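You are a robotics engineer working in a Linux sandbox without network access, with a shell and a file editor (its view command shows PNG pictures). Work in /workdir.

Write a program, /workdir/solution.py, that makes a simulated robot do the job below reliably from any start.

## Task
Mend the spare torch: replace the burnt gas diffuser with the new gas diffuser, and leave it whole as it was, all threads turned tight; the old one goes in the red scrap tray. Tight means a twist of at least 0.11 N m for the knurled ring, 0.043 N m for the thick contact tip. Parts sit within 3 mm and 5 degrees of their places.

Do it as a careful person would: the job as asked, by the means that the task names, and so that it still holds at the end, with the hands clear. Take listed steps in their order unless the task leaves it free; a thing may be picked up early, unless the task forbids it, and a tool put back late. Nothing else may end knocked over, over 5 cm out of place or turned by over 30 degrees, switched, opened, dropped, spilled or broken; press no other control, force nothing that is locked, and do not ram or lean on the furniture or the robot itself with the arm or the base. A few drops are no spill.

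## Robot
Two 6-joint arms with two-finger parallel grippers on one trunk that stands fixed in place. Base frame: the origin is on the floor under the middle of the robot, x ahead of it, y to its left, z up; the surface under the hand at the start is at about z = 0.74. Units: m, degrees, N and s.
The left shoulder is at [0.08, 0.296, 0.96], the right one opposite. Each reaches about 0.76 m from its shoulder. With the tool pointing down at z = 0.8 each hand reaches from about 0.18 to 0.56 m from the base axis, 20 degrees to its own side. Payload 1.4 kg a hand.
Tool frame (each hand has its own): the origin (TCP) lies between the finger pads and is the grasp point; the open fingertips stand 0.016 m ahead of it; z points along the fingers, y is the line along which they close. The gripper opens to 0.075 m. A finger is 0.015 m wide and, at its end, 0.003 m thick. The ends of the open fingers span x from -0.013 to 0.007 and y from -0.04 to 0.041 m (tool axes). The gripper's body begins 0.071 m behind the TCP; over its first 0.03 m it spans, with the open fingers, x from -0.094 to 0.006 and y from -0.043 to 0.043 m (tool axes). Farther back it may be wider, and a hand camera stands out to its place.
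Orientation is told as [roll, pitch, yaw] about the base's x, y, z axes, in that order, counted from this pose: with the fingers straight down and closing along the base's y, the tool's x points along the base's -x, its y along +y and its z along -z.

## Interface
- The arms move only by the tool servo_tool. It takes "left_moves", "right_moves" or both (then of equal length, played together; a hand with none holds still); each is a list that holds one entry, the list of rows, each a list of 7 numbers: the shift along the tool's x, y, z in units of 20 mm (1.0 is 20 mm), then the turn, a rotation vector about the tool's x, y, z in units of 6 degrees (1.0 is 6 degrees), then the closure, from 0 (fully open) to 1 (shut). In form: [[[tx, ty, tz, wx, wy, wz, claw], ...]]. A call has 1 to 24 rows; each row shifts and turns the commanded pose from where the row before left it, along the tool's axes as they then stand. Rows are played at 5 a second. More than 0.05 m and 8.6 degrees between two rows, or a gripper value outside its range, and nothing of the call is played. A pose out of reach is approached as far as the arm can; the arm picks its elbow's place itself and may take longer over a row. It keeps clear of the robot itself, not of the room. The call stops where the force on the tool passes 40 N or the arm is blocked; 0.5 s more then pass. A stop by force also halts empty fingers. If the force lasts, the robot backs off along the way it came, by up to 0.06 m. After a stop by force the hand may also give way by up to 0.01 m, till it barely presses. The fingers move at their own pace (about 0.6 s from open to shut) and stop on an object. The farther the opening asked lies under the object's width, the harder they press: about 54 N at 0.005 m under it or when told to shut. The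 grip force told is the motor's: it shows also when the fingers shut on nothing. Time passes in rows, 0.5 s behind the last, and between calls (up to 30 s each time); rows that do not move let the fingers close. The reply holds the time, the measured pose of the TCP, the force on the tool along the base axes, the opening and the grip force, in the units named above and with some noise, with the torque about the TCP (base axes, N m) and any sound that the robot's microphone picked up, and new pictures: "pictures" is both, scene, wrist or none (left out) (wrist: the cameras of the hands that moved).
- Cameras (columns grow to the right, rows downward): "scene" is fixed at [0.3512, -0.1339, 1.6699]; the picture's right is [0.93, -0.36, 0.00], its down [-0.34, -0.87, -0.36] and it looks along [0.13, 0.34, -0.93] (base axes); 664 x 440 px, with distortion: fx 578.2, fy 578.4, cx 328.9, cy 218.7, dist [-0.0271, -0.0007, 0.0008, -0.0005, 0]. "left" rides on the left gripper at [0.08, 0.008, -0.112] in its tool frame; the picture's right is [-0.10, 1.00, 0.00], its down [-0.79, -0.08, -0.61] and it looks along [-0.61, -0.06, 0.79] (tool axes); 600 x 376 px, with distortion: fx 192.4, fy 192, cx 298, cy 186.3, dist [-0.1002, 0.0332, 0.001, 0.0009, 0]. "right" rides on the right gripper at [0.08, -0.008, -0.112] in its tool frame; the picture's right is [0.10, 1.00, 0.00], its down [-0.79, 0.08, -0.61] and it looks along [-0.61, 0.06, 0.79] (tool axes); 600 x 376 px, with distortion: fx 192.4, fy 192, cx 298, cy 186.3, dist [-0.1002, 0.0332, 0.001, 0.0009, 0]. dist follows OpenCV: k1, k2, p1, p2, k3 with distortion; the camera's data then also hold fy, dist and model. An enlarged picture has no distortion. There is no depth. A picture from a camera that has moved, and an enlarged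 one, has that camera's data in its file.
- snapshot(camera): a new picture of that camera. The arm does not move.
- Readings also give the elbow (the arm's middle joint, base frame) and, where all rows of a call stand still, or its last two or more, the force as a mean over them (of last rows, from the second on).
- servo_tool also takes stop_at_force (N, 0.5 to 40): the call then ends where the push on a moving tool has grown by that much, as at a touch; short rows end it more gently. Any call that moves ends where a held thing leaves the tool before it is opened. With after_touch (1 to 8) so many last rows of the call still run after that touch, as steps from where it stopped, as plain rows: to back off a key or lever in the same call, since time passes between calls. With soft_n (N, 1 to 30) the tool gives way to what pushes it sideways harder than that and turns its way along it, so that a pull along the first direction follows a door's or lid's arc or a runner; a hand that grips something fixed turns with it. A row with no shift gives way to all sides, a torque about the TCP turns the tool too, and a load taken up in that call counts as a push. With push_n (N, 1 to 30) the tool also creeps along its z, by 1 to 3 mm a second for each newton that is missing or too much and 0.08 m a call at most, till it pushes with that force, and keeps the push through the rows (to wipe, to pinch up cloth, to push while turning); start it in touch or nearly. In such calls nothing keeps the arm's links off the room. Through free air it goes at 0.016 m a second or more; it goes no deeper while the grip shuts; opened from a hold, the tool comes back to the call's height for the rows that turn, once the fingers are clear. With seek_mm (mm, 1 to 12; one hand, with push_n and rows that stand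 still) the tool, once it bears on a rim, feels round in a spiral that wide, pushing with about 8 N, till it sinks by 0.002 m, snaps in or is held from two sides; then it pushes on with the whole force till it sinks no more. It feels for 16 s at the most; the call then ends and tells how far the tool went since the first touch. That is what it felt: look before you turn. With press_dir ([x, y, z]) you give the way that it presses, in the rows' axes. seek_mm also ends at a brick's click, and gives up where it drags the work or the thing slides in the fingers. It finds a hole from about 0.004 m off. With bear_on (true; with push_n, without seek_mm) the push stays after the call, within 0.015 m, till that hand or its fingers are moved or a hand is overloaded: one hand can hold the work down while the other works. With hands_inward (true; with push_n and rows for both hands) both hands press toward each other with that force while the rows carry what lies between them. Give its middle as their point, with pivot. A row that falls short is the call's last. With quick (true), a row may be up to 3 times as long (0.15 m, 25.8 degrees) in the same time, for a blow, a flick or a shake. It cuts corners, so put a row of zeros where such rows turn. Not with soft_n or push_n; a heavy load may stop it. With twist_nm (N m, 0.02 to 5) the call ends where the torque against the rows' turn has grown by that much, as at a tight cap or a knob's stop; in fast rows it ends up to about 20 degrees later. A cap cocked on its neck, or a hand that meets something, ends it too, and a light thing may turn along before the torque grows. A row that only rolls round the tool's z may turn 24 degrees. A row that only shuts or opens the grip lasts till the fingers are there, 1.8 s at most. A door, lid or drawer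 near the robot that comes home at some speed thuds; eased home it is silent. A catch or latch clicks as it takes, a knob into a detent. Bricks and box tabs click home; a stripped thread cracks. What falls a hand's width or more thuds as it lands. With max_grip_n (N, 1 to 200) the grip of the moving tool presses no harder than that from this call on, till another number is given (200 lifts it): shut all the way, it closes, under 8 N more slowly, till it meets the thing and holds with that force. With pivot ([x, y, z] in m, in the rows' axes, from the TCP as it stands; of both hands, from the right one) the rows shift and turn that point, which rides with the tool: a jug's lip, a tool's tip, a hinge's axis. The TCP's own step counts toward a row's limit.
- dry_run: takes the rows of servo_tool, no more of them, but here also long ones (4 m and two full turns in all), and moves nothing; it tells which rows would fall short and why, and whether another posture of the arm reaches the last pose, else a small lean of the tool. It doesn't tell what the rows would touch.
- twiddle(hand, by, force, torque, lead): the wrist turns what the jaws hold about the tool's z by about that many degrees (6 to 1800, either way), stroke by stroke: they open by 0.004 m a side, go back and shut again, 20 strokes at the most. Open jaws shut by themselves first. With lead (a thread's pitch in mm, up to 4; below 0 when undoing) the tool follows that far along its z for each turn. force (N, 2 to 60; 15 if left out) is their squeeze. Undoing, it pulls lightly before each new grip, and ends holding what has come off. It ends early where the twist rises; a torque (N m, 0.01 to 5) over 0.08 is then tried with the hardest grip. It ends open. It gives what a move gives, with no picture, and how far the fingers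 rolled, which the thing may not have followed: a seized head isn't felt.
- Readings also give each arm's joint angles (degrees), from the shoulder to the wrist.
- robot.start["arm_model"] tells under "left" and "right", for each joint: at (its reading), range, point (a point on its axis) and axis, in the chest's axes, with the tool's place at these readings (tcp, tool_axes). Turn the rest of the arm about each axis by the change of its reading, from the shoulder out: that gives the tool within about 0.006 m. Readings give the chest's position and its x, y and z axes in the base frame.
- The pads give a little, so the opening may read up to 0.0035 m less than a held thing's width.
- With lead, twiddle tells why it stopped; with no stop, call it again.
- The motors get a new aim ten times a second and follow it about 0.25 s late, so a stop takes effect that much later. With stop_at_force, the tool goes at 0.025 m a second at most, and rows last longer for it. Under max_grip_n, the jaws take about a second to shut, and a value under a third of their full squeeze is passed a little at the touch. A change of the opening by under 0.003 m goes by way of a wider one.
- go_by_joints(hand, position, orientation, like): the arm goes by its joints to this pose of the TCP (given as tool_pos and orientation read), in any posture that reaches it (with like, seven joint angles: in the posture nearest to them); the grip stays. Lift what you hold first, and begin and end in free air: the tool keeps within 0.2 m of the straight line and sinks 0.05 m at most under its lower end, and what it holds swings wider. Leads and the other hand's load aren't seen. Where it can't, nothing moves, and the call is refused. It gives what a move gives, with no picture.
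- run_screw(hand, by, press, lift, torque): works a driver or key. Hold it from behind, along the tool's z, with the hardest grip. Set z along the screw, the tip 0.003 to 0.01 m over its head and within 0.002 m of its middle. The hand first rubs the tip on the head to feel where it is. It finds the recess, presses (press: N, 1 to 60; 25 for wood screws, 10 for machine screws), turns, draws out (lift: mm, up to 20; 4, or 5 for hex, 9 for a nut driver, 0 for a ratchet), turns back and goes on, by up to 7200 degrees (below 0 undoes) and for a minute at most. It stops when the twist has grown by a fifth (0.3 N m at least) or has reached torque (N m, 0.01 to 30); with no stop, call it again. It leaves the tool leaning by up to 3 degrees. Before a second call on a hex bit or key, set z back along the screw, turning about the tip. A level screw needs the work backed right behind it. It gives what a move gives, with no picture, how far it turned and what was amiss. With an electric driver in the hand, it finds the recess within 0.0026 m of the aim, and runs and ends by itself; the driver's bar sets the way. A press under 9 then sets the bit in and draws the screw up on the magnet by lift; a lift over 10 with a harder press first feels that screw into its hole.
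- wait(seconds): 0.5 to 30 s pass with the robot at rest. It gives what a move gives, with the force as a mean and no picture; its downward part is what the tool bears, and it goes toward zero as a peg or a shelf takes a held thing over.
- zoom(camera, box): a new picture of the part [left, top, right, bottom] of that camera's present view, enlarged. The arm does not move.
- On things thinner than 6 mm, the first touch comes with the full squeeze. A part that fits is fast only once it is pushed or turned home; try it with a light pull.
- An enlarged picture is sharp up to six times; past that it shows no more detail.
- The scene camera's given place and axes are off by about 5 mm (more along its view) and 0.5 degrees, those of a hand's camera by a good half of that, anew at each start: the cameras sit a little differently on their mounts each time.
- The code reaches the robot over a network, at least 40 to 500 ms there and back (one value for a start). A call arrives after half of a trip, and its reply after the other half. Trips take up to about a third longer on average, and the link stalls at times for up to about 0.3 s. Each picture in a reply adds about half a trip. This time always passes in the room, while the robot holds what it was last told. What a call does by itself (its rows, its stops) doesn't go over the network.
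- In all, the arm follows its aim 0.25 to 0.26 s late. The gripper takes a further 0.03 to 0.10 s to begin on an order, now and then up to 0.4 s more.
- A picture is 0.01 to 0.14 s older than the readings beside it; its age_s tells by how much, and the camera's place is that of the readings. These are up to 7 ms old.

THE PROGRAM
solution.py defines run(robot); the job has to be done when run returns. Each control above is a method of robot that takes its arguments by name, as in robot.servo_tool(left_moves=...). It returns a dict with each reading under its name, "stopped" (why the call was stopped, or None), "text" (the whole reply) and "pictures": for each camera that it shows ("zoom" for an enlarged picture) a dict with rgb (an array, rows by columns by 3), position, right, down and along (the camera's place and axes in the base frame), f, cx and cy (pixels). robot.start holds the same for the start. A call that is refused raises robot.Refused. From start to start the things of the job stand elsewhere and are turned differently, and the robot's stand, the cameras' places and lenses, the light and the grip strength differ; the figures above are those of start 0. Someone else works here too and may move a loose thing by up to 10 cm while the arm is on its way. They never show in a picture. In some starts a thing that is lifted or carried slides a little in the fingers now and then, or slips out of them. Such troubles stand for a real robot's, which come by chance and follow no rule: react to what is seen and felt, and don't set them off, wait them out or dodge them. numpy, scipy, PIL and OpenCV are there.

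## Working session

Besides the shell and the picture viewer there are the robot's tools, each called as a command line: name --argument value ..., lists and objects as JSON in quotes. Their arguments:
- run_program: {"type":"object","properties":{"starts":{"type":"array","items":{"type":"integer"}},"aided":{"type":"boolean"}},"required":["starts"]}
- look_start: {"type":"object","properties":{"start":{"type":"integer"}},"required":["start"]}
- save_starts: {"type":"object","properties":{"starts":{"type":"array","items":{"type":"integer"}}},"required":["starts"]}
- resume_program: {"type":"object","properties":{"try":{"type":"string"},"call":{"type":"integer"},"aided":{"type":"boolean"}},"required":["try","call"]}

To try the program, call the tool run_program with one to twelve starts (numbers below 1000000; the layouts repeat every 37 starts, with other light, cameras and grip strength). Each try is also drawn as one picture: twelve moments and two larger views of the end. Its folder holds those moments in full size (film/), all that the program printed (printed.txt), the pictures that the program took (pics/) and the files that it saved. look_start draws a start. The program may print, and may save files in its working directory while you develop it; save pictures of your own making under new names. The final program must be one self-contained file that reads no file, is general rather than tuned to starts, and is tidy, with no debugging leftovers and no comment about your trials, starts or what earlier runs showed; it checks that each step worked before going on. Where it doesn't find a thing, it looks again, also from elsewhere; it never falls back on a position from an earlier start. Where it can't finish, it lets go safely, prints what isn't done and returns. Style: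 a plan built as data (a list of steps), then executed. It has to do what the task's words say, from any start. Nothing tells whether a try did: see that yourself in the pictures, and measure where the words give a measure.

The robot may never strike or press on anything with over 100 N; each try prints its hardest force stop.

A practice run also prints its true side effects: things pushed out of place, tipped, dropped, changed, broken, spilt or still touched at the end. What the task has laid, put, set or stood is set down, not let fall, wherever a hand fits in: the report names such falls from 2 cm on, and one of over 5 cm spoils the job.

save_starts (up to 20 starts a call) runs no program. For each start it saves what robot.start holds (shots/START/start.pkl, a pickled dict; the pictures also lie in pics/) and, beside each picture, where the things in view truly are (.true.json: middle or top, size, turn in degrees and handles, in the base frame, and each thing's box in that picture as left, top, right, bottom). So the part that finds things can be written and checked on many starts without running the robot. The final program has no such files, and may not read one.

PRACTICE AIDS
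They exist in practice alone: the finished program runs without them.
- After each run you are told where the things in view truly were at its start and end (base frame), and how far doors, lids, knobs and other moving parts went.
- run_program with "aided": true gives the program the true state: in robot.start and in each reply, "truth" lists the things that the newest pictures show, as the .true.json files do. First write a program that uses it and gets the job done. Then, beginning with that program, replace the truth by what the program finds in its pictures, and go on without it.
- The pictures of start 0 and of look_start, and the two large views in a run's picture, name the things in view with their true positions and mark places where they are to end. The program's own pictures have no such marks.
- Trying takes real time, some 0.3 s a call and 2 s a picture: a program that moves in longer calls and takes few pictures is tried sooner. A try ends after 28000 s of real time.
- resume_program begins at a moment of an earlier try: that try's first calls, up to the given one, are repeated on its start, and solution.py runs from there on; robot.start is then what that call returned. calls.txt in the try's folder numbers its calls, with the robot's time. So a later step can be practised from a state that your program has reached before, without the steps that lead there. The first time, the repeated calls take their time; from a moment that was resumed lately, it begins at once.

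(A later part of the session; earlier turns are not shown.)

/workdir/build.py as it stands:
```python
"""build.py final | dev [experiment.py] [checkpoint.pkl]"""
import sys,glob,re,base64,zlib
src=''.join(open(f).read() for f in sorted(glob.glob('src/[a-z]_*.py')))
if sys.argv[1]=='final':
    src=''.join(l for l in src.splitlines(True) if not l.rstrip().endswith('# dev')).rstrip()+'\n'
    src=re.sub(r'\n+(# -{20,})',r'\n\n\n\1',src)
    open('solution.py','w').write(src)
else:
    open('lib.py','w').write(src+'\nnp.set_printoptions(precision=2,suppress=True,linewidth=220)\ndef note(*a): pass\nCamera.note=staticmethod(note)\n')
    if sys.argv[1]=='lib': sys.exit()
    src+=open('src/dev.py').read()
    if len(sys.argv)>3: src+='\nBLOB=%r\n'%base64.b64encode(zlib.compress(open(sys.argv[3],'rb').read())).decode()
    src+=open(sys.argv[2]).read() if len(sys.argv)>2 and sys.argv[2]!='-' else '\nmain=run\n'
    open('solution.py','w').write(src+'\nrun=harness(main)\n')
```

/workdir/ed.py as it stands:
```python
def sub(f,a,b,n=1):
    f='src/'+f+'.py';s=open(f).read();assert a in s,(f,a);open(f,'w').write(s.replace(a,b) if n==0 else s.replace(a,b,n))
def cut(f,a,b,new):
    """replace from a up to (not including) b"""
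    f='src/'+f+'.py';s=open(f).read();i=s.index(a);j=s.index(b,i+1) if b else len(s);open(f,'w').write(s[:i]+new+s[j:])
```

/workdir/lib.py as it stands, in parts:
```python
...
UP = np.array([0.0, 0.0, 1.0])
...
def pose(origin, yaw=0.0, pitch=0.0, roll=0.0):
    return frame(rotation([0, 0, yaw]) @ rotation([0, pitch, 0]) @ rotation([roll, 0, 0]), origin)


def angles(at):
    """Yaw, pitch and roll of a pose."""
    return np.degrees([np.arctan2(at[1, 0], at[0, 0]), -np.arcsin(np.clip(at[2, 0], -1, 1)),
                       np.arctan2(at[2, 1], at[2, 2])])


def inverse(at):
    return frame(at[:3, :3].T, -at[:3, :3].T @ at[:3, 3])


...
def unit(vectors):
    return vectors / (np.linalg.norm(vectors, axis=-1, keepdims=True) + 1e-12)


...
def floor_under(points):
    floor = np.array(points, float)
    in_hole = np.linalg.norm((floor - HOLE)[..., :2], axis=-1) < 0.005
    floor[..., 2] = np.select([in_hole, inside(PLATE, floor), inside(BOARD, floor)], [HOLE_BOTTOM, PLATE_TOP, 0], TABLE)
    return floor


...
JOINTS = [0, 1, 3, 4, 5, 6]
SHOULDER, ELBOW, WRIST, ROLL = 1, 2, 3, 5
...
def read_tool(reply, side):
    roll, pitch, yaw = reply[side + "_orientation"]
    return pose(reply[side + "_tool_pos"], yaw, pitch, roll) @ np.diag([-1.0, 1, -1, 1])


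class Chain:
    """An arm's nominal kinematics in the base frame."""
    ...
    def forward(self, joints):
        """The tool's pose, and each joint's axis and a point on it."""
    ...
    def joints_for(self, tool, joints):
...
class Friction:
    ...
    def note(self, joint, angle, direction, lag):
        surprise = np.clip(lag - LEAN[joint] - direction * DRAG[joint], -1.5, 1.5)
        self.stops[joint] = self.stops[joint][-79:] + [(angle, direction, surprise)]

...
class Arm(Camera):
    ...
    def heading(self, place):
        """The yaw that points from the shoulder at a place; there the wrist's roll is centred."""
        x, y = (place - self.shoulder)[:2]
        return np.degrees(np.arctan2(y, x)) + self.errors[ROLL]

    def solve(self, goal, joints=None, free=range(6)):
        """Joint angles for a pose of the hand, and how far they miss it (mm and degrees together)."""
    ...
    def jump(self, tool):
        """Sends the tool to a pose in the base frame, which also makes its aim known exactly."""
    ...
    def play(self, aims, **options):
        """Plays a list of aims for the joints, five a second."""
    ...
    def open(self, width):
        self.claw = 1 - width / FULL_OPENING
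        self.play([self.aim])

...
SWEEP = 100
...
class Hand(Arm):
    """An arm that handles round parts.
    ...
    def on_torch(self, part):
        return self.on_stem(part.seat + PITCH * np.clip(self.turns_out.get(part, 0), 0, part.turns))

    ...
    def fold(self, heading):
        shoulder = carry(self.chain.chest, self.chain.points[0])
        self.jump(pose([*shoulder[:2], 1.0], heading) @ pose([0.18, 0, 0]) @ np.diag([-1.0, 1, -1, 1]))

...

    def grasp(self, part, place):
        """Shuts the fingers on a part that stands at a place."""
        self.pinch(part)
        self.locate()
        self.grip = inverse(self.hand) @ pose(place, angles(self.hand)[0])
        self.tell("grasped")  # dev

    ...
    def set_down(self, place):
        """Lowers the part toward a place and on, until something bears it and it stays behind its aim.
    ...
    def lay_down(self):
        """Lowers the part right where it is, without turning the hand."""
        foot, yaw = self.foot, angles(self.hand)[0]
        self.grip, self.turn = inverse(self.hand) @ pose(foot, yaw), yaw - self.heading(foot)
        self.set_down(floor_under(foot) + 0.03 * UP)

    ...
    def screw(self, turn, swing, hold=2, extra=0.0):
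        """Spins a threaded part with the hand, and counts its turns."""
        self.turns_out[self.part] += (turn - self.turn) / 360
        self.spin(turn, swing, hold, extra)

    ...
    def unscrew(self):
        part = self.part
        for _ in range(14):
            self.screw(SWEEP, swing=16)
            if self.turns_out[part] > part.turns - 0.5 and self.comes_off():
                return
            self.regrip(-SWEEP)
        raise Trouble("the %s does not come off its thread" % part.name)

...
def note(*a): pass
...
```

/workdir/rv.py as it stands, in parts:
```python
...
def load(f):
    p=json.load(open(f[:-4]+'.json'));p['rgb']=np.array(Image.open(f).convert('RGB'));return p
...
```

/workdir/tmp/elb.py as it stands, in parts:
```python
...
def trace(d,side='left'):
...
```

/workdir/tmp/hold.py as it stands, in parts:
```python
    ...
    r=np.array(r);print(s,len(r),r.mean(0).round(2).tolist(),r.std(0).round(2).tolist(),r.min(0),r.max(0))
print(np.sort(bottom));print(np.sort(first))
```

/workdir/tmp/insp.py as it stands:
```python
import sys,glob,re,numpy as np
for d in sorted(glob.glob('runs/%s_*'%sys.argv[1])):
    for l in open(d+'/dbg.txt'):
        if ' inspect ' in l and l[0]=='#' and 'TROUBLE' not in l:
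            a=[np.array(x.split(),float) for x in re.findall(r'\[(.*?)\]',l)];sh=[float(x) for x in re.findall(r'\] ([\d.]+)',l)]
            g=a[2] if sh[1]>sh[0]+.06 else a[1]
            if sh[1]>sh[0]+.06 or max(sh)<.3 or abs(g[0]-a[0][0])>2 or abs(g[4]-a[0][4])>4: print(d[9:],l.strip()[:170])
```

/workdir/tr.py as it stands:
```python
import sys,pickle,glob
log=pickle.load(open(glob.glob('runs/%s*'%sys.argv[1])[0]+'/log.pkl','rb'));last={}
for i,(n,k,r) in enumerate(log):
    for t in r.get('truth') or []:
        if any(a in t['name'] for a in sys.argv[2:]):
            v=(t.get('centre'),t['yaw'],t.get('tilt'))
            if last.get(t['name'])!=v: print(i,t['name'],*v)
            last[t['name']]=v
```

```bash
cd /workdir && sed -i 's/np.sort(bottom)/np.sort([b for b in bottom if b])/' tmp/hold.py && python3 tmp/hold.py 025 026 027 | tail -4; python3 tmp/insp.py 027 | cut -c1-170;  sed -n '/STEP 3 /,/STEP 4 /p' runs/027_start76/dbg.txt | grep  "heaved\|inspect\|regripped\|TROUBLE\|spot" | cut -c1-150 | sed -n '5,40p'; python3 tr.py 027_start76 "tip" | awk '$1>220 && $1<352' | awk 'NR%5==0' | head -22
```

```text
2 36 [-0.03, 0.01, 0.16] [1.03, 0.58, 0.68] [-1.6 -1.2 -0.8] [3.4 2.1 2.7]
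4 36 [-0.59, -0.12, -0.27] [0.91, 0.53, 0.5] [-2.2 -1.1 -1.2] [1.3 0.6 0.6]
[ 1.7  1.9  2.2  2.3  2.5  2.5  2.7  2.7  2.7  2.7  2.7  2.8  3.2  3.2  3.2  3.3  3.3  3.4  3.4  3.4  3.5  3.5  3.7  3.7  4.   4.2  4.3  4.3  4.3  4.4  4.7  4.9  5.2  6.5 12. ]
[ 4.4  4.9  5.1  5.4  5.4  5.5  5.5  5.7  5.7  5.9  6.   6.   6.   6.   6.1  6.2  6.2  6.2  6.4  6.4  6.4  6.6  6.6  7.   7.1  7.1  7.5  7.5  7.5  7.5  7.5  8.1  9.2  9.3  9.3 14.3]
start113 #116 p34 216s inspect contact tip [-0. -0. -13. 0. -0. 0.] [-2.5 0.2 -13. 0. 3.5 0.4] 0.634 [-4.4 0.3 -9.9 0. 0.4 0.1] 0.643
start113 #193 p55 357s inspect knurled ring [-0. -0. -4.5 0. -0. 0. ] [-0.9 0.1 -4.5 -0. 0.8 -0.4] 0.724 [0.3 0. -5.8 -0. 0.4 -0.3] 0.804
start113 #269 p81 485s inspect burnt diffuser [0.5 0.5 -6.4 -0. -0.4 0.1] [0.3 0.1 -6.4 0. -0.1 -0.3] 0.46 [-0.5 -0. -5.2 0. -0.9 -0.3] 0.573
start2 #143 p40 292s inspect contact tip [-0. -0. -13. 0. -0. 0.] [-0.2 -0. -13. -0. 1. -0. ] 0.636 [0.9 -0.3 -15.3 -0. 4.1 -0.1] 0.732
start48 #197 p54 335s inspect knurled ring [-0. -0. -4.5 0. -0. 0. ] [-2. 0. -4.5 0. -0. -0.2] 0.65 [-0.5 0.1 -6.4 0. 0.1 0.1] 0.772
start48 #268 p78 440s inspect new diffuser [-1.3 -0. -6.5 -0. 1.5 -0.6] [-4.7 0.3 -6.5 -0. -3.4 0.1] 0.514 [-1.4 0.1 -12. 0. 1.3 0.3] 0.647
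start48 #308 p93 496s inspect new diffuser [-0.4 0. -5.3 0. 0.3 0.1] [-0.4 -0. -5.3 -0. 0.4 -0.4] 0.599 [-0.9 0. -4.9 -0. 1.8 -0.6] 0.69
start48 #613 p149 912s inspect nozzle [-5.3 0.1 -31.2 -0. 8.1 -0.1] [-8.1 -0.2 -31.2 -0. 1.8 -0.2] 0.444 [-11. -0.2 -46. 0. 9.4 0. ] 0.769
start76 #220 p58 423s inspect contact tip [24. 0.7 -10.7 -0.6 -60. -1. ] [25. -0.3 -10.7 -0. -59.9 0. ] 0.679 [29.9 -0.6 -14.6 0.4 -61.9 -0.5] 0.788
start76 #413 p126 778s inspect knurled ring [-0. -0. -4.5 0. -0. 0. ] [-2.6 0.1 -4.5 -0. 2.9 -0.4] 0.605 [-0.4 -0.1 -6.4 -0. 1.1 -0.3] 0.696
start76 #418 p128 786s inspect knurled ring [-0.4 -0.1 -6.4 -0. 1.1 -0.3] [-3.6 0.1 -6.4 -0. 4.1 -0.1] 0.681 [-0.8 0. -8.9 0. 2. 0. ] 0.737
start77 #258 p77 427s inspect new diffuser [-2.3 -0. -5.7 0.1 19.1 0.2] [-2.3 0.1 -5.7 0.2 19.1 0.7] 0.672 [-3.2 0.1 -4.7 0.2 19.2 0.5] 0.739
start78 #186 p54 370s inspect knurled ring [-0. -0. -4.5 0. -0. 0. ] [-0.6 0.1 -4.5 0. -1.2 -0. ] 0.688 [0.7 0.1 -6. -0. -1.2 0.2] 0.786
start78 #260 p78 507s inspect new diffuser [-0.8 -0.1 -7. 0. 11.8 0.1] [-0.9 0.1 -7. 0.1 11.9 0.6] 0.745 [-1.5 0. -6.3 0.1 11.9 0.3] 0.821
start79 #115 p34 226s inspect contact tip [-0. -0. -13. 0. -0. 0.] [-2.3 0.1 -13. -0. -0.1 0.1] 0.634 [-2.7 0.2 -12.4 -0. -0.4 0. ] 0.661
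start79 #185 p53 359s inspect knurled ring [-0. -0. -4.5 0. -0. 0. ] [-0.9 0.1 -4.5 0. -0.5 -0.4] 0.609 [1.3 0. -6.6 -0. -1.7 0. ] 0.769
start80 #202 p58 344s inspect knurled ring [1.8 0. -4.5 0. -1.2 -0.1] [1.8 0.1 -4.5 0. -1. -0.1] 0.673 [0.6 0.2 -3.3 0. -0.8 -0. ] 0.763
start80 #267 p80 444s inspect new diffuser [-0.8 0.1 -5.8 -0. 1.4 -0.1] [-2.8 0.4 -5.8 -0. -3.9 0. ] 0.454 [-0.3 0.1 -9.7 0. 0.4 0. ] 0.652
start81 #158 p41 291s inspect contact tip [-0. -0. -13. 0. -0. 0.] [-2.8 0. -13. 0. 2.6 0.2] 0.661 [-2.9 0. -13. 0. 2.7 0.2] 0.661
start81 #163 p43 299s inspect contact tip [-2.8 0. -13. 0. 2.6 0.2] [-2.8 0. -13. 0. 2.4 0.1] 0.58 [-1. 0.1 -14.4 0. 2.1 0.3] 0.652
start81 #536 p143 878s inspect contact tip [-2.7 0. -12.8 0. 6.4 0.1] [-2.2 0. -12.8 0. 5.8 0.2] 0.643 [-1.4 -0.1 -14. 0. 6.8 0. ] 0.714
start82 #122 p35 225s inspect contact tip [-0.4 0.1 -13. 0. 1.2 0.2] [-0.9 -0.1 -13. -0. 2. -0.1] 0.67 [-0.6 -0.1 -13.6 -0. 2.4 -0.1] 0.75
start82 #189 p52 347s inspect knurled ring [-0. -0. -4.5 0. -0. 0. ] [-0.7 0.1 -4.5 0. -1.2 -0.1] 0.683 [0.8 0.1 -6.2 -0. -1.1 0.2] 0.769
#214 p56 410s regripped [24. 0.7 -10.7 -0.6 -60. -1. ] [-194.1 265.9 -6.8 -58. -30. -0.3] foot [-179.66 244.07 -4. ] [-0.1 0.4 0.4] 0 11.3 25.4
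#220 p58 423s inspect contact tip [24. 0.7 -10.7 -0.6 -60. -1. ] [25. -0.3 -10.7 -0. -59.9 0. ] 0.679 [29.9 -0.6 -14.6 0.4 -61.9 -0.5] 0.788
#225 p60 433s heaved -12.3 -5.49 [-16. 136.9 45.1 -107.7 62.2 -0.9] foot [-17.16 136.19 11.83] [-2.4 2.3 5. ] 0.01 11.3 25.5
#229 p62 440s inspect contact tip [29.9 -0.6 -14.6 0.4 -61.9 -0.5] [29.3 -0.3 -14.6 0.6 -61.6 -0.7] 0.673 [29.3 -0.3 -14.6 0.5 -61.6 -0.6] 0.654
#233 p64 447s heaved -11.2 -4.34 [-17.4 136.2 44.6 -107.1 61.8 -0.7] foot [-18.09 135.46 11.86] [-2.9 2.6 5. ] 0.03 11.3 26.1
#237 p66 454s inspect contact tip [29.3 -0.3 -14.6 0.6 -61.6 -0.7] [29.3 -0.3 -14.6 0.3 -61.6 -0.3] 0.712 [29.7 -0.3 -15. 0.1 -61.7 -0.1] 0.644
#245 p68 470s heaved -12.1 -5.28 [-16.4 137.1 44.5 -108.2 61.7 -0.7] foot [-17.2 136.34 11.84] [-3. 2.7 5. ] -0.01 11.3 26
#249 p70 477s inspect contact tip [29.3 -0.3 -14.6 0.3 -61.6 -0.3] [29.4 -0.2 -14.6 0.1 -61.6 -0.1] 0.654 [29.9 -0.2 -15.1 -0.1 -61.8 0.1] 0.692
#254 p72 486s heaved -9.78 -3.25 [-16. 135.7 44.3 -108.1 61.7 -0.8] foot [-16.75 134.81 11.53] [-2.2 2.1 4.1] -0.02 11.3 26.1
#258 p74 494s inspect contact tip [29.4 -0.2 -14.6 0.1 -61.6 -0.1] [29.5 -0.2 -14.6 0.2 -61.9 -0.3] 0.673 [29.7 -0.2 -14.8 0.2 -62. -0.2] 0.663
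#266 p76 509s heaved -12 -5.71 [-18.1 138.4 44.2 -108.6 61.6 -1.8] foot [-19.06 137.55 11.31] [-0.7 0.1 4. ] 0.02 11.3 26
#270 p78 517s inspect contact tip [29.5 -0.2 -14.6 0.2 -61.9 -0.3] [29.5 -0.3 -14.6 0.3 -61.8 -0.4] 0.644 [30.2 -0.3 -15.2 -0. -62.1 0.1] 0.663
#274 p80 523s heaved -9.09 -2.27 [-16.1 136. 44.7 -107. 61.8 0.3] foot [-16.57 135.11 11.82] [-1.8 1.2 5.1] -0.02 11.3 25.5
#278 p82 530s inspect contact tip [29.5 -0.3 -14.6 0.3 -61.8 -0.4] [29.5 -0.2 -14.6 -0.1 -61.9 0.1] 0.692 [31.5 -0.1 -12.2 -0.5 -66.3 0.6] 0.569
#278 p82 530s TROUBLE ~~~~~~~~~~~^^^^^^ File "solution.py", line 1605, in stand_up return self.put(part, HOLE) ~~~~~~~~^^^^^^^^^^^^ File "solution.py"
#284 p84 539s inspect contact tip [29.5 -0.2 -14.6 -0.1 -61.9 0.1] [29.5 -0.3 -14.6 0.6 -61.8 -0.6] 0.76 [28.6 -0.3 -13.8 0.8 -61.6 -0.9] 0.779
#291 p86 553s heaved -11.7 -4.55 [-17. 136.6 45.1 -106.6 62.2 -0.4] foot [-17.66 135.91 12.16] [-1.4 1.6 4.1] 0.02 11.3 26.1
#295 p88 560s inspect contact tip [29.5 -0.3 -14.6 0.6 -61.8 -0.6] [29.3 -0.4 -14.6 0.1 -61.6 -0.1] 0.721 [39.3 -0.2 -24.2 -0.3 -51.3 0.4] 0.771
#301 p90 571s heaved -11.4 -3.76 [-17.1 136.6 45.4 -108.4 62.1 -1.9] foot [-18.14 136.1 12.64] [-1.1 1.4 4.1] -0.02 11.3 25.6
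#305 p92 579s inspect contact tip [29.3 -0.4 -14.6 0.1 -61.6 -0.1] [29.7 -0.5 -14.6 0.7 -61.9 -0.8] 0.798 [27.8 -0.2 -11.6 0.4 -63. -0.4] 0.635
#310 p94 588s heaved -12.8 -5.22 [-16.2 136.9 45.6 -107.4 62.4 -0.2] foot [-16.99 136.28 12.53] [-1.6 1.7 4.4] 0.02 11.3 25.9
#314 p96 595s inspect contact tip [29.7 -0.5 -14.6 0.7 -61.9 -0.8] [29.5 -0.3 -14.6 0.1 -61.9 -0.1] 0.712 [39.9 -0.2 -24. -0.4 -52.2 0.5] 0.745
#322 p99 609s heaved -10.3 -3.82 [-16.4 134.6 44.3 -106.6 61.8 0.2] foot [-16.94 133.67 11.44] [-1.4 0.8 3.7] 0.02 11.3 25.9
#326 p101 616s inspect contact tip [29.5 -0.3 -14.6 0.1 -61.9 -0.1] [29.5 -0.5 -14.6 0.5 -61.6 -0.6] 0.788 [30.7 -0.5 -14.9 -0.1 -62.8 0.1] 0.731
#332 p103 628s heaved -12.3 -5.01 [-18.1 139.6 45.2 -108. 62.1 -1.6] foot [-19.18 138.97 12.34] [-1.8 1.7 4.5] -0.01 11.3 25.7
#336 p105 635s inspect contact tip [29.5 -0.5 -14.6 0.5 -61.6 -0.6] [29.6 -0.3 -14.6 -0.2 -62.1 0.2] 0.712 [32.3 -0.2 -12.3 -1.2 -67.2 1.4] 0.559
#340 p107 641s heaved -8.66 -1.27 [-15.5 135.5 45.4 -107.1 62.2 0.5] foot [-15.91 134.71 12.4 ] [-0.1 0. 4.1] 0.03 11.3 25.9
#344 p109 649s inspect contact tip [29.6 -0.3 -14.6 -0.2 -62.1 0.2] [29.6 -0.4 -14.6 0.3 -61.9 -0.4] 0.798 [28.5 -0.4 -13.7 0.5 -61.5 -0.6] 0.788
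228 thick contact tip [0.481, 0.187, 0.786] 29.0 3
239 thick contact tip [0.486, 0.184, 0.787] 28.0 2
245 thick contact tip [0.484, 0.185, 0.784] 27.0 2
254 thick contact tip [0.485, 0.184, 0.785] 28.0 2
263 thick contact tip [0.487, 0.184, 0.792] 28.0 1
272 thick contact tip [0.485, 0.183, 0.787] 28.0 2
281 thick contact tip [0.483, 0.187, 0.881] 29.0 6
289 thick contact tip [0.486, 0.184, 0.79] 29.0 2
298 thick contact tip [0.486, 0.183, 0.789] 29.0 2
307 thick contact tip [0.487, 0.184, 0.791] 28.0 2
316 thick contact tip [0.485, 0.184, 0.785] 28.0 2
322 thick contact tip [0.485, 0.183, 0.785] 28.0 2
330 thick contact tip [0.486, 0.186, 0.79] 29.0 2
338 thick contact tip [0.486, 0.184, 0.787] 28.0 2
346 thick contact tip [0.482, 0.187, 0.785] 29.0 2
```

```bash
cd /workdir && for d in runs/019_* runs/020_* runs/025_* runs/026_* runs/027_*; do t=$(grep -h "left the tool\|not in the fingers\|has slid" $d/printed.txt 2>/dev/null | head -2 | cut -c11-110 | tr '\n' '|'); [ -n "$t" ] && echo "${d#runs/} $t $(tail -1 $d/printed.txt | cut -c1-30)"; done; python3 tr.py 026_start40 "tip" | awk '$1>110 && $1<135'
```

```text
019_start10 pull the nozzle off yet: a move ended early (stopped in row 15 (left hand): the held thing left the | The torch is mended.
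019_start8 put the burnt diffuser in the scrap tray yet: the burnt diffuser has slid in the fingers.| The torch is mended.
020_start18 press the nozzle on yet: a move ended early (stopped in row 9 (left hand): the held thing left the t|press the nozzle on yet: the nozzle is not in the fingers.| Not done: press the nozzle on;
025_start46 pull the nozzle off yet: the nozzle is not in the fingers.| The torch is mended.
026_start40 stand the contact tip in its holder yet: a move ended early (stopped in row 22 (left hand): the held| The torch is mended.
026_start51 pull the nozzle off yet: the nozzle has slid in the fingers.| The torch is mended.
026_start75 start the knurled ring on its thread yet: the knurled ring is not in the fingers.|start the knurled ring on its thread yet: the knurled ring is not in the fingers.| The torch is mended.
027_start48 slide the new diffuser on yet: the new diffuser has slid in the fingers.|press the nozzle on yet: the nozzle has slid in the fingers.| The torch is mended.
113 thick contact tip [0.452, 0.1, 0.856] 71.0 1
114 thick contact tip [0.453, 0.099, 0.864] 71.0 1
115 thick contact tip [0.453, 0.099, 0.876] 71.0 0
119 thick contact tip [0.435, 0.235, 0.773] -15.0 0
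```

```bash
cd /workdir && python3 - <<'E'
from ed import *
sub('e_hand','''            self.screw(SWEEP, swing=16)
''','''            self.screw(SWEEP, swing=16)
            self.note_grip(self.on_torch(part))
''')
sub('e_hand','''    def grasp(self, part, place):''','''    def note_grip(self, place):
        """Takes what the hand holds to be upright, with its foot at a place."""
        self.grip = inverse(self.hand) @ pose(place, angles(self.hand)[0])

    def grasp(self, part, place):''')
sub('e_hand','''        self.grip = inverse(self.hand) @ pose(place, angles(self.hand)[0])
        self.tell("grasped")''','''        self.note_grip(place)
        self.tell("grasped")''')
sub('e_hand','''        foot, yaw = self.foot, angles(self.hand)[0]
        self.grip, self.turn = inverse(self.hand) @ pose(foot, yaw), yaw - self.heading(foot)
        self.set_down(floor_under(foot) + 0.03 * UP)''','''        self.note_grip(self.foot)
        self.turn = angles(self.hand)[0] - self.heading(self.foot)
        self.set_down(floor_under(self.foot) + 0.03 * UP)''')
E
cat > e18.py <<'E'

def _reaches(self, goal):
    joints, miss = self.solve(goal, self.chain.home)
    return (56 if np.hypot(*goal[:2,3])<0.05 else 42) < joints[ELBOW] < 150 and joints[WRIST] < 80 and miss < 4
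Hand.reaches=_reaches
main=run
E
python3 build.py dev e18.py
```

```text
(no output)
```

run_program --starts '[76,81,113,7]' --aided true

```text
start 76: the program ran to its end; ended at 1621 s after 805 calls; force stops 0; side effects: tn tip is still touched; tn neck is still touched; picture: runs/028_start76/film.png
truly, at the start (base frame, m): new gas diffuser middle [0.566, -0.071, 0.761], turned -139.0 degrees; thick contact tip middle [0.502, 0.05, 0.852], turned -90.0 degrees; copper nozzle middle [0.502, 0.05, 0.831], turned -90.0 degrees; scrap top [0.51, -0.185, 0.754], turned -90.0 degrees; spare torch neck middle [0.555, 0.05, 0.795], turned -90.0 degrees; red scrap tray middle [0.51, -0.185, 0.762], turned -90.0 degrees; torch parts board middle [0.57, 0.05, 0.751], turned -90.0 degrees
truly, at the end (base frame, m): new gas diffuser middle [0.566, -0.071, 0.761], turned -139.0 degrees; knurled ring middle [0.501, 0.052, 0.831], turned -91.0 degrees; thick contact tip middle [0.485, 0.185, 0.801], turned 84.0 degrees; copper nozzle middle [0.393, 0.309, 0.783], turned -60.0 degrees; burnt gas diffuser middle [0.501, 0.052, 0.814], turned -91.0 degrees; scrap top [0.51, -0.185, 0.754], turned -90.0 degrees; spare torch neck middle [0.553, 0.051, 0.795], turned -91.0 degrees; torch parts board middle [0.57, 0.05, 0.751], turned -90.0 degrees; torch leaflet middle [0.836, 0.113, 0.873], turned -92.0 degrees; red scrap tray middle [0.51, -0.185, 0.762], turned -90.0 degrees
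Could not unscrew the contact tip yet: the contact tip does not come off its thread.
Could not unscrew the contact tip yet: the contact tip does not come off its thread.
Could not stand the contact tip in its holder yet: the left hand does not come to rest in its place.
Could not stand the contact tip in its holder yet: a move ended early (stopped in row 8 (left hand): the held thing left the tool; the commanded pose is now the measured one).
Could not stand the contact tip in its holder yet: the contact tip has slid in the fingers.
Could not stand the contact tip in its holder yet: the contact tip has slid in the fingers.
Could not take the hands clear yet: a place is out of the left arm's reach.
Could not take the hands clear yet: a place is out of the left arm's reach.
Could not take the hands clear yet: a place is out of the left arm's reach.
Could not take the hands clear yet: a place is out of the left arm's reach.
Could not stand the contact tip in its holder yet: a place is out of the left arm's reach.
Could not take the hands clear yet: a place is out of the left arm's reach.
Could not take the hands clear yet: a place is out of the left arm's reach.
Could not take the hands clear yet: a place is out of the left arm's reach.
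Could not take the hands clear yet: a place is out of the left arm's reach.
Could not stand the contact tip in its holder yet: a place is out of the left arm's reach.
Could not take the hands clear yet: a place is out of the left arm's reach.
Could not take the hands clear yet: a place is out of the left arm's reach.
Could not take the hands clear yet: a place is out of the left arm's reach.
Could not take the hands clear yet: a place is out of the left arm's reach.
Not done: stand the contact tip in its holder; unscrew the knurled ring; set the knurled ring aside; put the burnt diffuser in the scrap tray; slide the new diffuser on; start the knurled ring on its thread; tighten the knurled ring; start the contact tip in its thread; tighten the contact tip; press the nozzle on; see that the burnt diffuser is still in the tray; take the hands clear.

start 81: the program ran to its end; ended at 1568 s after 882 calls; force stops 0; side effects: none; picture: runs/028_start81/film.png
truly, at the start (base frame, m): new gas diffuser middle [0.397, -0.077, 0.751], turned 138.0 degrees; thick contact tip middle [0.502, 0.05, 0.852], turned -90.0 degrees; copper nozzle middle [0.502, 0.05, 0.831], turned -90.0 degrees; scrap top [0.553, -0.138, 0.754], turned 99.0 degrees; red scrap tray middle [0.553, -0.138, 0.762], turned 99.0 degrees; spare torch neck middle [0.555, 0.05, 0.795], turned -90.0 degrees; torch parts board middle [0.57, 0.05, 0.751], turned -90.0 degrees
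truly, at the end (base frame, m): new gas diffuser middle [0.5, 0.051, 0.814], turned 157.0 degrees; knurled ring middle [0.477, 0.061, 0.768], turned -141.0 degrees; thick contact tip middle [0.485, 0.186, 0.773], turned -132.0 degrees; copper nozzle middle [0.389, 0.309, 0.783], turned -60.0 degrees; burnt gas diffuser middle [0.552, -0.137, 0.765], turned -133.0 degrees; scrap top [0.552, -0.138, 0.754], turned 99.0 degrees
Could not unscrew the contact tip yet: the contact tip does not come off its thread.
Could not unscrew the contact tip yet: the contact tip does not come off its thread.
Could not unscrew the knurled ring yet: the knurled ring does not come off its thread.
Could not unscrew the knurled ring yet: a move ended early (stopped in row 8 (left hand): the held thing left the tool; the commanded pose is now the measured one).
Could not unscrew the knurled ring yet: the knurled ring is not in the fingers.
Could not unscrew the knurled ring yet: the fallen knurled ring is not to be had.
Could not start the knurled ring on its thread yet: no hand can get at the knurled ring.
Could not start the knurled ring on its thread yet: no hand can get at the knurled ring.
Could not start the knurled ring on its thread yet: no hand can get at the knurled ring.
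Could not start the knurled ring on its thread yet: no hand can get at the knurled ring.
Could not start the knurled ring on its thread yet: no hand can get at the knurled ring.
Could not start the knurled ring on its thread yet: no hand can get at the knurled ring.
Not done: start the knurled ring on its thread; tighten the knurled ring; start the contact tip in its thread; tighten the contact tip; press the nozzle on; see that the burnt diffuser is still in the tray; take the hands clear.

start 113: the program ran to its end; ended at 1865 s after 1026 calls; force stops 0; side effects: none; picture: runs/028_start113/film.png
truly, at the start (base frame, m): new gas diffuser middle [0.566, -0.071, 0.761], turned -139.0 degrees; thick contact tip middle [0.502, 0.05, 0.852], turned -90.0 degrees; copper nozzle middle [0.502, 0.05, 0.831], turned -90.0 degrees; scrap top [0.51, -0.185, 0.754], turned -90.0 degrees; red scrap tray middle [0.51, -0.185, 0.762], turned -90.0 degrees; spare torch neck middle [0.555, 0.05, 0.795], turned -90.0 degrees; torch parts board middle [0.57, 0.05, 0.751], turned -90.0 degrees
truly, at the end (base frame, m): thick contact tip middle [0.497, 0.053, 0.852], turned -150.0 degrees; copper nozzle middle [0.497, 0.053, 0.831], turned -89.0 degrees; burnt gas diffuser middle [0.509, -0.181, 0.765], turned -140.0 degrees; scrap top [0.509, -0.184, 0.754], turned -90.0 degrees
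Could not pull the nozzle off yet: the nozzle has slid in the fingers.
Could not unscrew the contact tip yet: the contact tip does not come off its thread.
Could not unscrew the contact tip yet: the contact tip does not come off its thread.
Could not stand the contact tip in its holder yet: a move ended early (stopped in row 23 (left hand): the held thing left the tool; the commanded pose is now the measured one).
The torch is mended.

start 7: the program ran to its end; ended at 1676 s after 976 calls; force stops 0; side effects: none; picture: runs/028_start7/film.png
truly, at the start (base frame, m): new gas diffuser middle [0.397, -0.077, 0.751], turned 138.0 degrees; thick contact tip middle [0.502, 0.05, 0.852], turned -90.0 degrees; copper nozzle middle [0.502, 0.05, 0.831], turned -90.0 degrees; scrap top [0.553, -0.138, 0.754], turned 99.0 degrees; spare torch neck middle [0.555, 0.05, 0.795], turned -90.0 degrees; red scrap tray middle [0.553, -0.138, 0.762], turned 99.0 degrees; torch parts board middle [0.57, 0.05, 0.751], turned -90.0 degrees
truly, at the end (base frame, m): new gas diffuser middle [0.499, 0.051, 0.814], turned 156.0 degrees; thick contact tip middle [0.499, 0.052, 0.852], turned -120.0 degrees; copper nozzle middle [0.499, 0.052, 0.831], turned -90.0 degrees; burnt gas diffuser middle [0.553, -0.134, 0.765], turned -145.0 degrees; scrap top [0.552, -0.137, 0.754], turned 99.0 degrees
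Could not unscrew the contact tip yet: the contact tip does not come off its thread.
Could not unscrew the contact tip yet: the contact tip does not come off its thread.
The torch is mended.
```

```bash
cd /workdir && sed -n '/STEP 2 /,/STEP 3 /p' runs/028_start7/dbg.txt | grep -v "locate\|settle" | cut -c1-150 | sed -n '1,42p'; python3 tr.py 028_start7 "tip" | awk '$1>50 && $1<220' | head -24 | cut -d' ' -f1,5- | paste - - -
```

```text
#49 p19 78s STEP 2 unscrew the contact tip
#55 p21 89s on_stem left contact tip [0.08 2.09 84.83] 0.843 0.989
#60 p23 97s approached 1.15 [-0.54 1.23 83. ] [-2. 2.3 95.4 -130.4 0.9 6.7] foot [-0.7 1.45 82.46] [1.3 -0.6 0.1] -0.01 30 0
#63 p24 100s grasped [0.1 0.6 96.3 -130.5 1. 7.2] foot [-0.54 1.23 83. ] [-2. 1.1 -0.4] 0 12.8 30.8
#64 p24 105s spun 100 0.949 [0.3 1.8 97.4 69.2 0.3 -7.1] foot [4.29 0.44 84.76] [-1.2 -0.7 -0.1] -0.04 12.4 31.5
#67 p24 111s spun -100 -0.934 [-0.9 0.3 98.5 -130.4 1.5 6.9] foot [0.46 -0.41 85.64] [-0.8 0.2 -0.2] 0.02 29.7 0.1
#75 p26 126s approached 1.15 [-0.54 1.41 83.56] [-2. 1.8 95.3 -130.1 1.2 6.2] foot [-0.77 1.06 82.38] [-2.1 1.7 0. ] 0 29.7 0
#77 p26 132s spun 100 1.11 [0.9 2.4 96.3 69.1 0.2 -6.9] foot [2.34 1.8 83.36] [-0.3 -1.5 0.6] -0.04 12.6 32.1
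#80 p26 138s spun -100 -1.12 [-0.4 1.3 96.7 -130.3 1.4 6.5] foot [0.92 0.59 83.78] [-0.4 0.6 -0.2] 0.01 29.8 0.1
#81 p27 138s approached 1 [-0.57 1.34 84.11] [-0.1 1.2 96.8 -130.3 1.5 6.6] foot [1.23 0.53 83.91] [-0.4 0.6 -0.2] 0.01 29.8 0.1
#83 p27 144s spun 100 1.14 [1. 2. 97.5 69. 0. -7. ] foot [2.46 1.44 84.63] [0.2 -1.3 1.2] -0.04 12.6 32.4
#86 p27 150s spun -100 -0.79 [-0.1 0.9 98.1 -130.7 1.4 6.7] foot [1.24 0.15 85.22] [0.6 -0.4 -0.2] 0.08 29.4 0.1
#87 p28 150s approached 1 [-0.6 1.34 84.67] [-0.2 0.9 98.1 -130.7 1.4 6.7] foot [1.11 0.17 85.19] [0.6 -0.4 -0.2] 0.08 29.4 0.1
#89 p28 156s spun 100 1 [1.1 2.8 99.1 69.2 -0.1 -7. ] foot [2.58 2.22 86.16] [1.6 -2.1 1.8] -0.02 12.7 32
#92 p28 162s spun -100 -1.18 [-1.1 1. 99.3 -130.3 1.2 6.6] foot [0.2 0.2 86.35] [0.2 0. 0. ] 0.07 29 0
#93 p29 162s approached 1 [-0.61 1.3 85.22] [-1.2 1. 99.2 -130.3 1.2 6.5] foot [0.13 0.22 86.26] [0.2 0. 0. ] 0.07 29 0
#95 p29 168s spun 100 0.943 [1. 3.4 100.1 69.3 -0.1 -6.8] foot [2.41 2.92 87.15] [-0.8 -1.1 0.2] -0.03 12.5 32.1
#98 p29 174s spun -100 -1.09 [-1.8 0.7 100.6 -130.5 1.2 6.4] foot [-0.5 -0.02 87.72] [-0.7 0.2 -0.2] 0.05 30.2 0
#101 p31 177s approached 1.15 [-0.63 1.28 85.78] [-1.6 2. 99. -130.4 1.1 6.4] foot [-0.39 1.28 86.06] [2.4 -1.6 0.9] 0 30.2 0.1
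#103 p31 183s spun 100 1.14 [0.6 1.6 98.3 69. 0.2 -7. ] foot [2.06 1.05 85.35] [1.1 -2.2 1.4] -0.04 12.7 33.2
#106 p31 189s spun -100 -1.13 [-0.1 0.4 98.6 -130.5 1.6 6.8] foot [1.3 -0.31 85.68] [-0.2 -0.4 -0. ] 0.02 29.8 0
#111 p33 197s approached 1.15 [-0.65 1.38 86.33] [-0.8 1.1 100.4 -130.3 1.2 6.9] foot [0.53 0.26 87.45] [-1.3 0.9 0.8] 0.03 29.8 0
#113 p33 203s spun 100 1.06 [0.7 3.8 101.5 69.3 0.4 -7. ] foot [2.12 3.15 88.56] [-0.1 -1.4 1.3] -0.05 11.2 30.9
#114 p33 206s heaved 8 0.446 [0.4 3.2 101.9 69.3 0.4 -7.1] foot [-0.91 0.74 87.33] [1.1 -0.9 -4.1] -0.02 11.2 31
#117 p33 211s spun -100 -1.12 [-1.2 0.2 102. -130.5 1.4 6.9] foot [0.18 -0.55 89.12] [0.9 -0.2 -0.2] 0.01 30.2 0.1
#120 p35 214s approached 1.15 [-0.68 1.3 86.89] [-3. 0.6 100.7 -130.6 1.3 6.6] foot [-1.68 -0.1 87.82] [1.7 -1.5 0.5] 0.01 30.2 0
#122 p35 220s spun 100 0.683 [0.4 3.6 99.9 69.7 0.7 -7. ] foot [1.8 2.94 87.01] [-1.2 -0.5 -0.4] -0.04 11.3 28.3
#123 p35 223s heaved 8 0.588 [0.1 2.9 100.5 69.7 0.7 -7.1] foot [-0.9 0.54 87.59] [3.3 -1.6 -3.2] -0.01 11.3 28
#126 p35 229s spun -100 -0.883 [-0.9 1.4 100.4 -130.7 1.5 6.9] foot [0.55 0.67 87.51] [0.8 -0. -0.3] 0.01 30.1 0
#127 p36 229s approached 1 [-0.69 1.34 87. ] [-0.9 1.7 100.2 -130.6 1.5 6.9] foot [0.5 0.93 87.32] [0.8 -0. -0.3] 0.01 30.1 0
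#129 p36 235s spun 100 1.27 [-0.1 2.4 100.2 69.1 0.9 -7.1] foot [1.33 1.67 87.34] [1.2 -2. 0.7] -0.08 11.2 27.7
#130 p36 237s heaved 8 0.616 [-0.6 1.7 100.9 69. 0.8 -7.1] foot [-1.21 0.6 87.61] [3. -1.8 -2.9] 0 11.2 28.1
#133 p36 243s spun -100 -1.11 [-1.3 0.2 100.8 -130.6 1.6 7. ] foot [0.15 -0.6 87.86] [1.2 -0.9 0.3] 0.06 30.6 0
#134 p37 243s approached 1 [-0.69 1.31 87. ] [-0.9 0.5 100.8 -130.5 1.6 7.1] foot [0.55 -0.25 87.9 ] [1.2 -0.9 0.3] 0.06 30.6 0
#136 p37 250s spun 100 1.1 [-1.2 -0.8 101.6 68.9 1. -7.3] foot [0.28 -1.56 88.72] [0.5 -2.5 2.4] 0.02 11.4 30.3
#137 p37 252s heaved 8 0.586 [-1.5 -1.2 102.2 68.9 0.9 -7.3] foot [-1. 0.83 87.59] [2.8 -1.9 -3.5] 0.03 11.4 30.6
#140 p37 258s spun -100 -1.27 [-0. -0.5 102.2 -130.5 1.8 7.4] foot [1.53 -1.3 89.35] [1.6 -0.7 -0. ] 0.01 30.4 0
#147 p39 271s approached 1.15 [-0.71 1.25 87. ] [-3.5 2.3 99.8 -131.5 1.4 7.2] foot [-2.11 1.46 86.9 ] [2.1 -1.7 1. ] 0.03 30.4 0.1
#149 p39 277s spun 100 0.772 [-0.4 2.8 100.3 69.5 0.7 -7.9] foot [1.2 2.07 87.42] [-0.6 -1.3 -0.1] -0.05 11.3 27.9
#150 p39 280s heaved 8 0.719 [-0.6 1.5 101. 69.4 0.7 -8. ] foot [-0.93 0. 87.72] [3. -1.6 -4. ] 0.01 11.3 27.1
#153 p39 285s spun -100 -1.32 [-2.7 2. 101.1 -130.4 1.6 7.4] foot [-1.2 1.16 88.22] [0.3 0.6 -0.3] 0.03 30.1 0.1
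#154 p40 285s approached 1 [-0.75 1.32 87. ] [-2.5 2.2 101.1 -130.3 1.6 7.4] foot [-0.97 1.4 88.24] [0.3 0.6 -0.3] 0.03 30.1 0.1
64 [0.501, 0.05, 0.853] 125.0 0	67 [0.501, 0.05, 0.853] 124.0 0	77 [0.501, 0.05, 0.853] -19.0 0
83 [0.501, 0.05, 0.854] -163.0 0	89 [0.501, 0.051, 0.854] 53.0 0	95 [0.501, 0.051, 0.855] -92.0 0
103 [0.501, 0.051, 0.856] 125.0 0	113 [0.501, 0.052, 0.857] -27.0 10	115 [0.501, 0.052, 0.857] -27.0 9
116 [0.501, 0.05, 0.856] 22.0 0	117 [0.501, 0.05, 0.856] 19.0 0	121 [0.5, 0.051, 0.856] 22.0 7
122 [0.5, 0.051, 0.857] -138.0 7	125 [0.501, 0.05, 0.856] -136.0 0	126 [0.501, 0.051, 0.856] -147.0 0
128 [0.5, 0.051, 0.857] -142.0 7	129 [0.5, 0.051, 0.857] 58.0 8	130 [0.5, 0.051, 0.857] 58.0 7
132 [0.501, 0.051, 0.856] 59.0 0	133 [0.501, 0.051, 0.856] 39.0 0	135 [0.501, 0.051, 0.856] 40.0 0
136 [0.501, 0.052, 0.857] 163.0 9	137 [0.5, 0.052, 0.857] 164.0 9	139 [0.501, 0.05, 0.856] -154.0 0
```

```bash
cd /workdir && python3 tmp/elb.py 025_start44 019_start7 | head -20; cat > tmp/fk.py <<'E'
import sys;sys.path.insert(0,'tmp')
from elb import *
for d in sys.argv[1:]:
    log=pickle.load(open('runs/'+d+'/log.pkl','rb'));ch=Chain(log[0][2],'left');R=[]
    for n,a,r in log:
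        if 'left_joint angles' in r:
            q=np.array(r['left_joint angles'])[JOINTS];t=read_tool(r,'left');f,ax,pts=ch.forward(q);u=unit(pts[3]-pts[1])
            R.append((q[2],(t[:3,3]-f[:3,3])@u*1e3,ch.joints_for(t,q)[2]-q[2]))
    R=np.array(R);print(d,[(lo,np.median(R[(R[:,0]>=lo)&(R[:,0]<lo+8),1:],0).round(2).tolist()) for lo in range(18,66,8) if ((R[:,0]>=lo)&(R[:,0]<lo+8)).any()])
E
python3 tmp/fk.py 026_start76 025_start44; python3 - <<'E'
import sys;sys.path.insert(0,'tmp')
from elb import *
T=trace('runs/026_start76')
for r in T[((T[:,0]>=491)&(T[:,0]<=508))|((T[:,0]>=565)&(T[:,0]<=574))]: print(int(r[0]),r[3:6],'moved',r[9:12],'lag',r[15:18])
E
```

```text
025_start44
  34 up 3 -0.52 down 15 0.67
  38 up 25 -0.04 down 35 -0.02
  42 up 10 -0.41 down 13 0.36
  46 up 5 0.27 down 2 -0.52
  50 up 1 -1.09 down 3 -0.63
  54 up 6 0.45 down 3 -0.77
  58 up 1 0.85 down 0 
  62 up 3 1.17 down 1 0.91
  66 up 3 2.37 down 1 -1.57
  70 up 0  down 2 -0.94
  74 up 0  down 2 -0.08
019_start7
  30 up 9 0.82 down 18 1.01
  34 up 20 0.16 down 29 0.33
  38 up 23 -0.43 down 19 -0.48
  42 up 2 0.71 down 5 -0.4
  46 up 4 0.93 down 1 1.59
  50 up 1 1.59 down 3 -0.69
  54 up 5 0.51 down 1 -1.26
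026_start76 [(18, [-0.33, 0.81]), (26, [-0.2, 0.23]), (34, [-0.15, 0.16]), (42, [-0.18, 0.1]), (50, [-0.29, 0.13]), (58, [-0.13, 0.06])]
025_start44 [(34, [0.18, -0.18]), (42, [0.22, -0.12]), (50, [0.23, -0.13]), (58, [0.21, -0.11])]
491 [62.6 38.1 80.8] moved [-0.1  0.2  4.2] lag [-0.51 -0.37  1.11]
492 [62.6 38.  80.7] moved [ 0.  -0.1 -0.1] lag [-0.65 -0.07 -0.31]
493 [62.5 38.2 80.6] moved [-0.1  0.2 -0.1] lag [-0.55 -0.27 -0.21]
494 [62.6 37.9 80.8] moved [ 0.1 -0.3  0.2] lag [-0.71  0.17  0.62]
496 [62.6 37.9 80. ] moved [ 0.   0.  -0.8] lag [-0.55  0.68 -1.29]
497 [62.8 37.1 80.8] moved [ 0.2 -0.8  0.8] lag [0.96 0.75 0.68]
498 [63.4 36.  81.6] moved [ 0.6 -1.1  0.8] lag [0.72 1.04 0.27]
499 [64.  34.9 82.3] moved [ 0.6 -1.1  0.7] lag [0.55 1.11 0.02]
500 [63.9 34.8 82.1] moved [-0.1 -0.1 -0.2] lag [1.1  0.25 0.67]
501 [63.8 35.1 82. ] moved [-0.1  0.3 -0.1] lag [-0.62  1.41 -0.35]
503 [63.8 35.  82.3] moved [ 0.  -0.1  0.3] lag [-0.6   1.72 -2.2 ]
504 [64.9 33.9 82.7] moved [ 1.1 -1.1  0.4] lag [ 0.27  1.27 -0.73]
505 [64.5 33.8 82.5] moved [-0.4 -0.1 -0.2] lag [0.97 0.26 0.84]
506 [64.  34.2 82.3] moved [-0.5  0.4 -0.2] lag [ 1.66 -0.19  1.34]
507 [63.8 36.2 82.1] moved [-0.2  2.  -0.2] lag [-0.52  0.5  -0.27]
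565 [67.9 28.4 86.9] moved [ 0.3 -0.6  4.7] lag [-0.9   0.33 -0.56]
566 [68.1 28.  87.2] moved [ 0.2 -0.4  0.3] lag [-0.81  0.11 -0.53]
567 [67.9 28.5 87. ] moved [-0.2  0.5 -0.2] lag [-0.61 -0.39 -0.33]
568 [68.  26.3 85.9] moved [ 0.1 -2.2 -1.1] lag [-0.75  1.93  0.44]
570 [67.  29.5 85.8] moved [-1.   3.2 -0.1] lag [-3.38  2.51 -1.95]
571 [65.8 31.8 84.2] moved [-1.2  2.3 -1.6] lag [-3.32  2.72 -2.05]
572 [66.  30.6 84.4] moved [ 0.2 -1.2  0.2] lag [ 0.95  1.39 -0.53]
573 [66.1 32.1 84.5] moved [0.1 1.5 0.1] lag [-0.79  2.03 -0.48]
```

```bash
cd /workdir && cat > e19.py <<'E'

def main(robot):
    h=Hand(robot,'left'); h.fold(0)
    def q(e): return np.array([10.,62-e/2,e,75-e/2,90,0])
    h.jump(h.chain.forward(q(62))[0])
    for rep in range(2):
        for es in (range(58,17,-4),range(22,63,4)):
            for e in es:
                h.play([*np.linspace(h.aim,q(e),5)[1:],q(e),q(e)])
                a=np.array(h.reply['left_joint angles'])[JOINTS]
                if rep: h.play([q(e)]*20)
                b=np.array(h.reply['left_joint angles'])[JOINTS]
                note(e,(q(e)-a)[1:4],(q(e)-b)[1:4])
    h.fold(0)
E
python3 build.py dev e19.py
```

```text
(no output)
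```

run_program --starts '[76,53]' --aided true

```text
start 76: the program ran to its end; ended at 193 s after 69 calls; force stops 0; side effects: none; picture: runs/029_start76/film.png
truly, at the start (base frame, m): new gas diffuser middle [0.566, -0.071, 0.761], turned -139.0 degrees; thick contact tip middle [0.502, 0.05, 0.852], turned -90.0 degrees; copper nozzle middle [0.502, 0.05, 0.831], turned -90.0 degrees; scrap top [0.51, -0.185, 0.754], turned -90.0 degrees; spare torch neck middle [0.555, 0.05, 0.795], turned -90.0 degrees; red scrap tray middle [0.51, -0.185, 0.762], turned -90.0 degrees; torch parts board middle [0.57, 0.05, 0.751], turned -90.0 degrees
truly, at the end (base frame, m): new gas diffuser middle [0.566, -0.071, 0.761], turned -139.0 degrees; thick contact tip middle [0.502, 0.05, 0.852], turned -90.0 degrees; copper nozzle middle [0.502, 0.05, 0.831], turned -90.0 degrees; scrap top [0.51, -0.185, 0.754], turned -90.0 degrees; red scrap tray middle [0.51, -0.185, 0.762], turned -90.0 degrees; spare torch neck middle [0.555, 0.05, 0.795], turned -90.0 degrees

start 53: the program ran to its end; ended at 193 s after 69 calls; force stops 0; side effects: none; picture: runs/029_start53/film.png
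truly, at the start (base frame, m): new gas diffuser middle [0.502, 0.045, 0.761], turned 158.0 degrees; thick contact tip middle [0.452, 0.15, 0.852], turned -90.0 degrees; copper nozzle middle [0.452, 0.15, 0.831], turned -90.0 degrees; scrap top [0.382, -0.059, 0.752], turned -3.0 degrees; red scrap tray middle [0.381, -0.059, 0.76], turned -3.0 degrees; spare torch neck middle [0.505, 0.15, 0.795], turned -90.0 degrees; torch parts board middle [0.52, 0.15, 0.751], turned -90.0 degrees
truly, at the end (base frame, m): new gas diffuser middle [0.502, 0.045, 0.761], turned 158.0 degrees; thick contact tip middle [0.452, 0.15, 0.852], turned -90.0 degrees; copper nozzle middle [0.452, 0.15, 0.831], turned -90.0 degrees; scrap top [0.382, -0.059, 0.752], turned -3.0 degrees; red scrap tray middle [0.381, -0.059, 0.76], turned -3.0 degrees; spare torch neck middle [0.505, 0.15, 0.795], turned -90.0 degrees; torch parts board middle [0.52, 0.15, 0.751], turned -90.0 degrees
```

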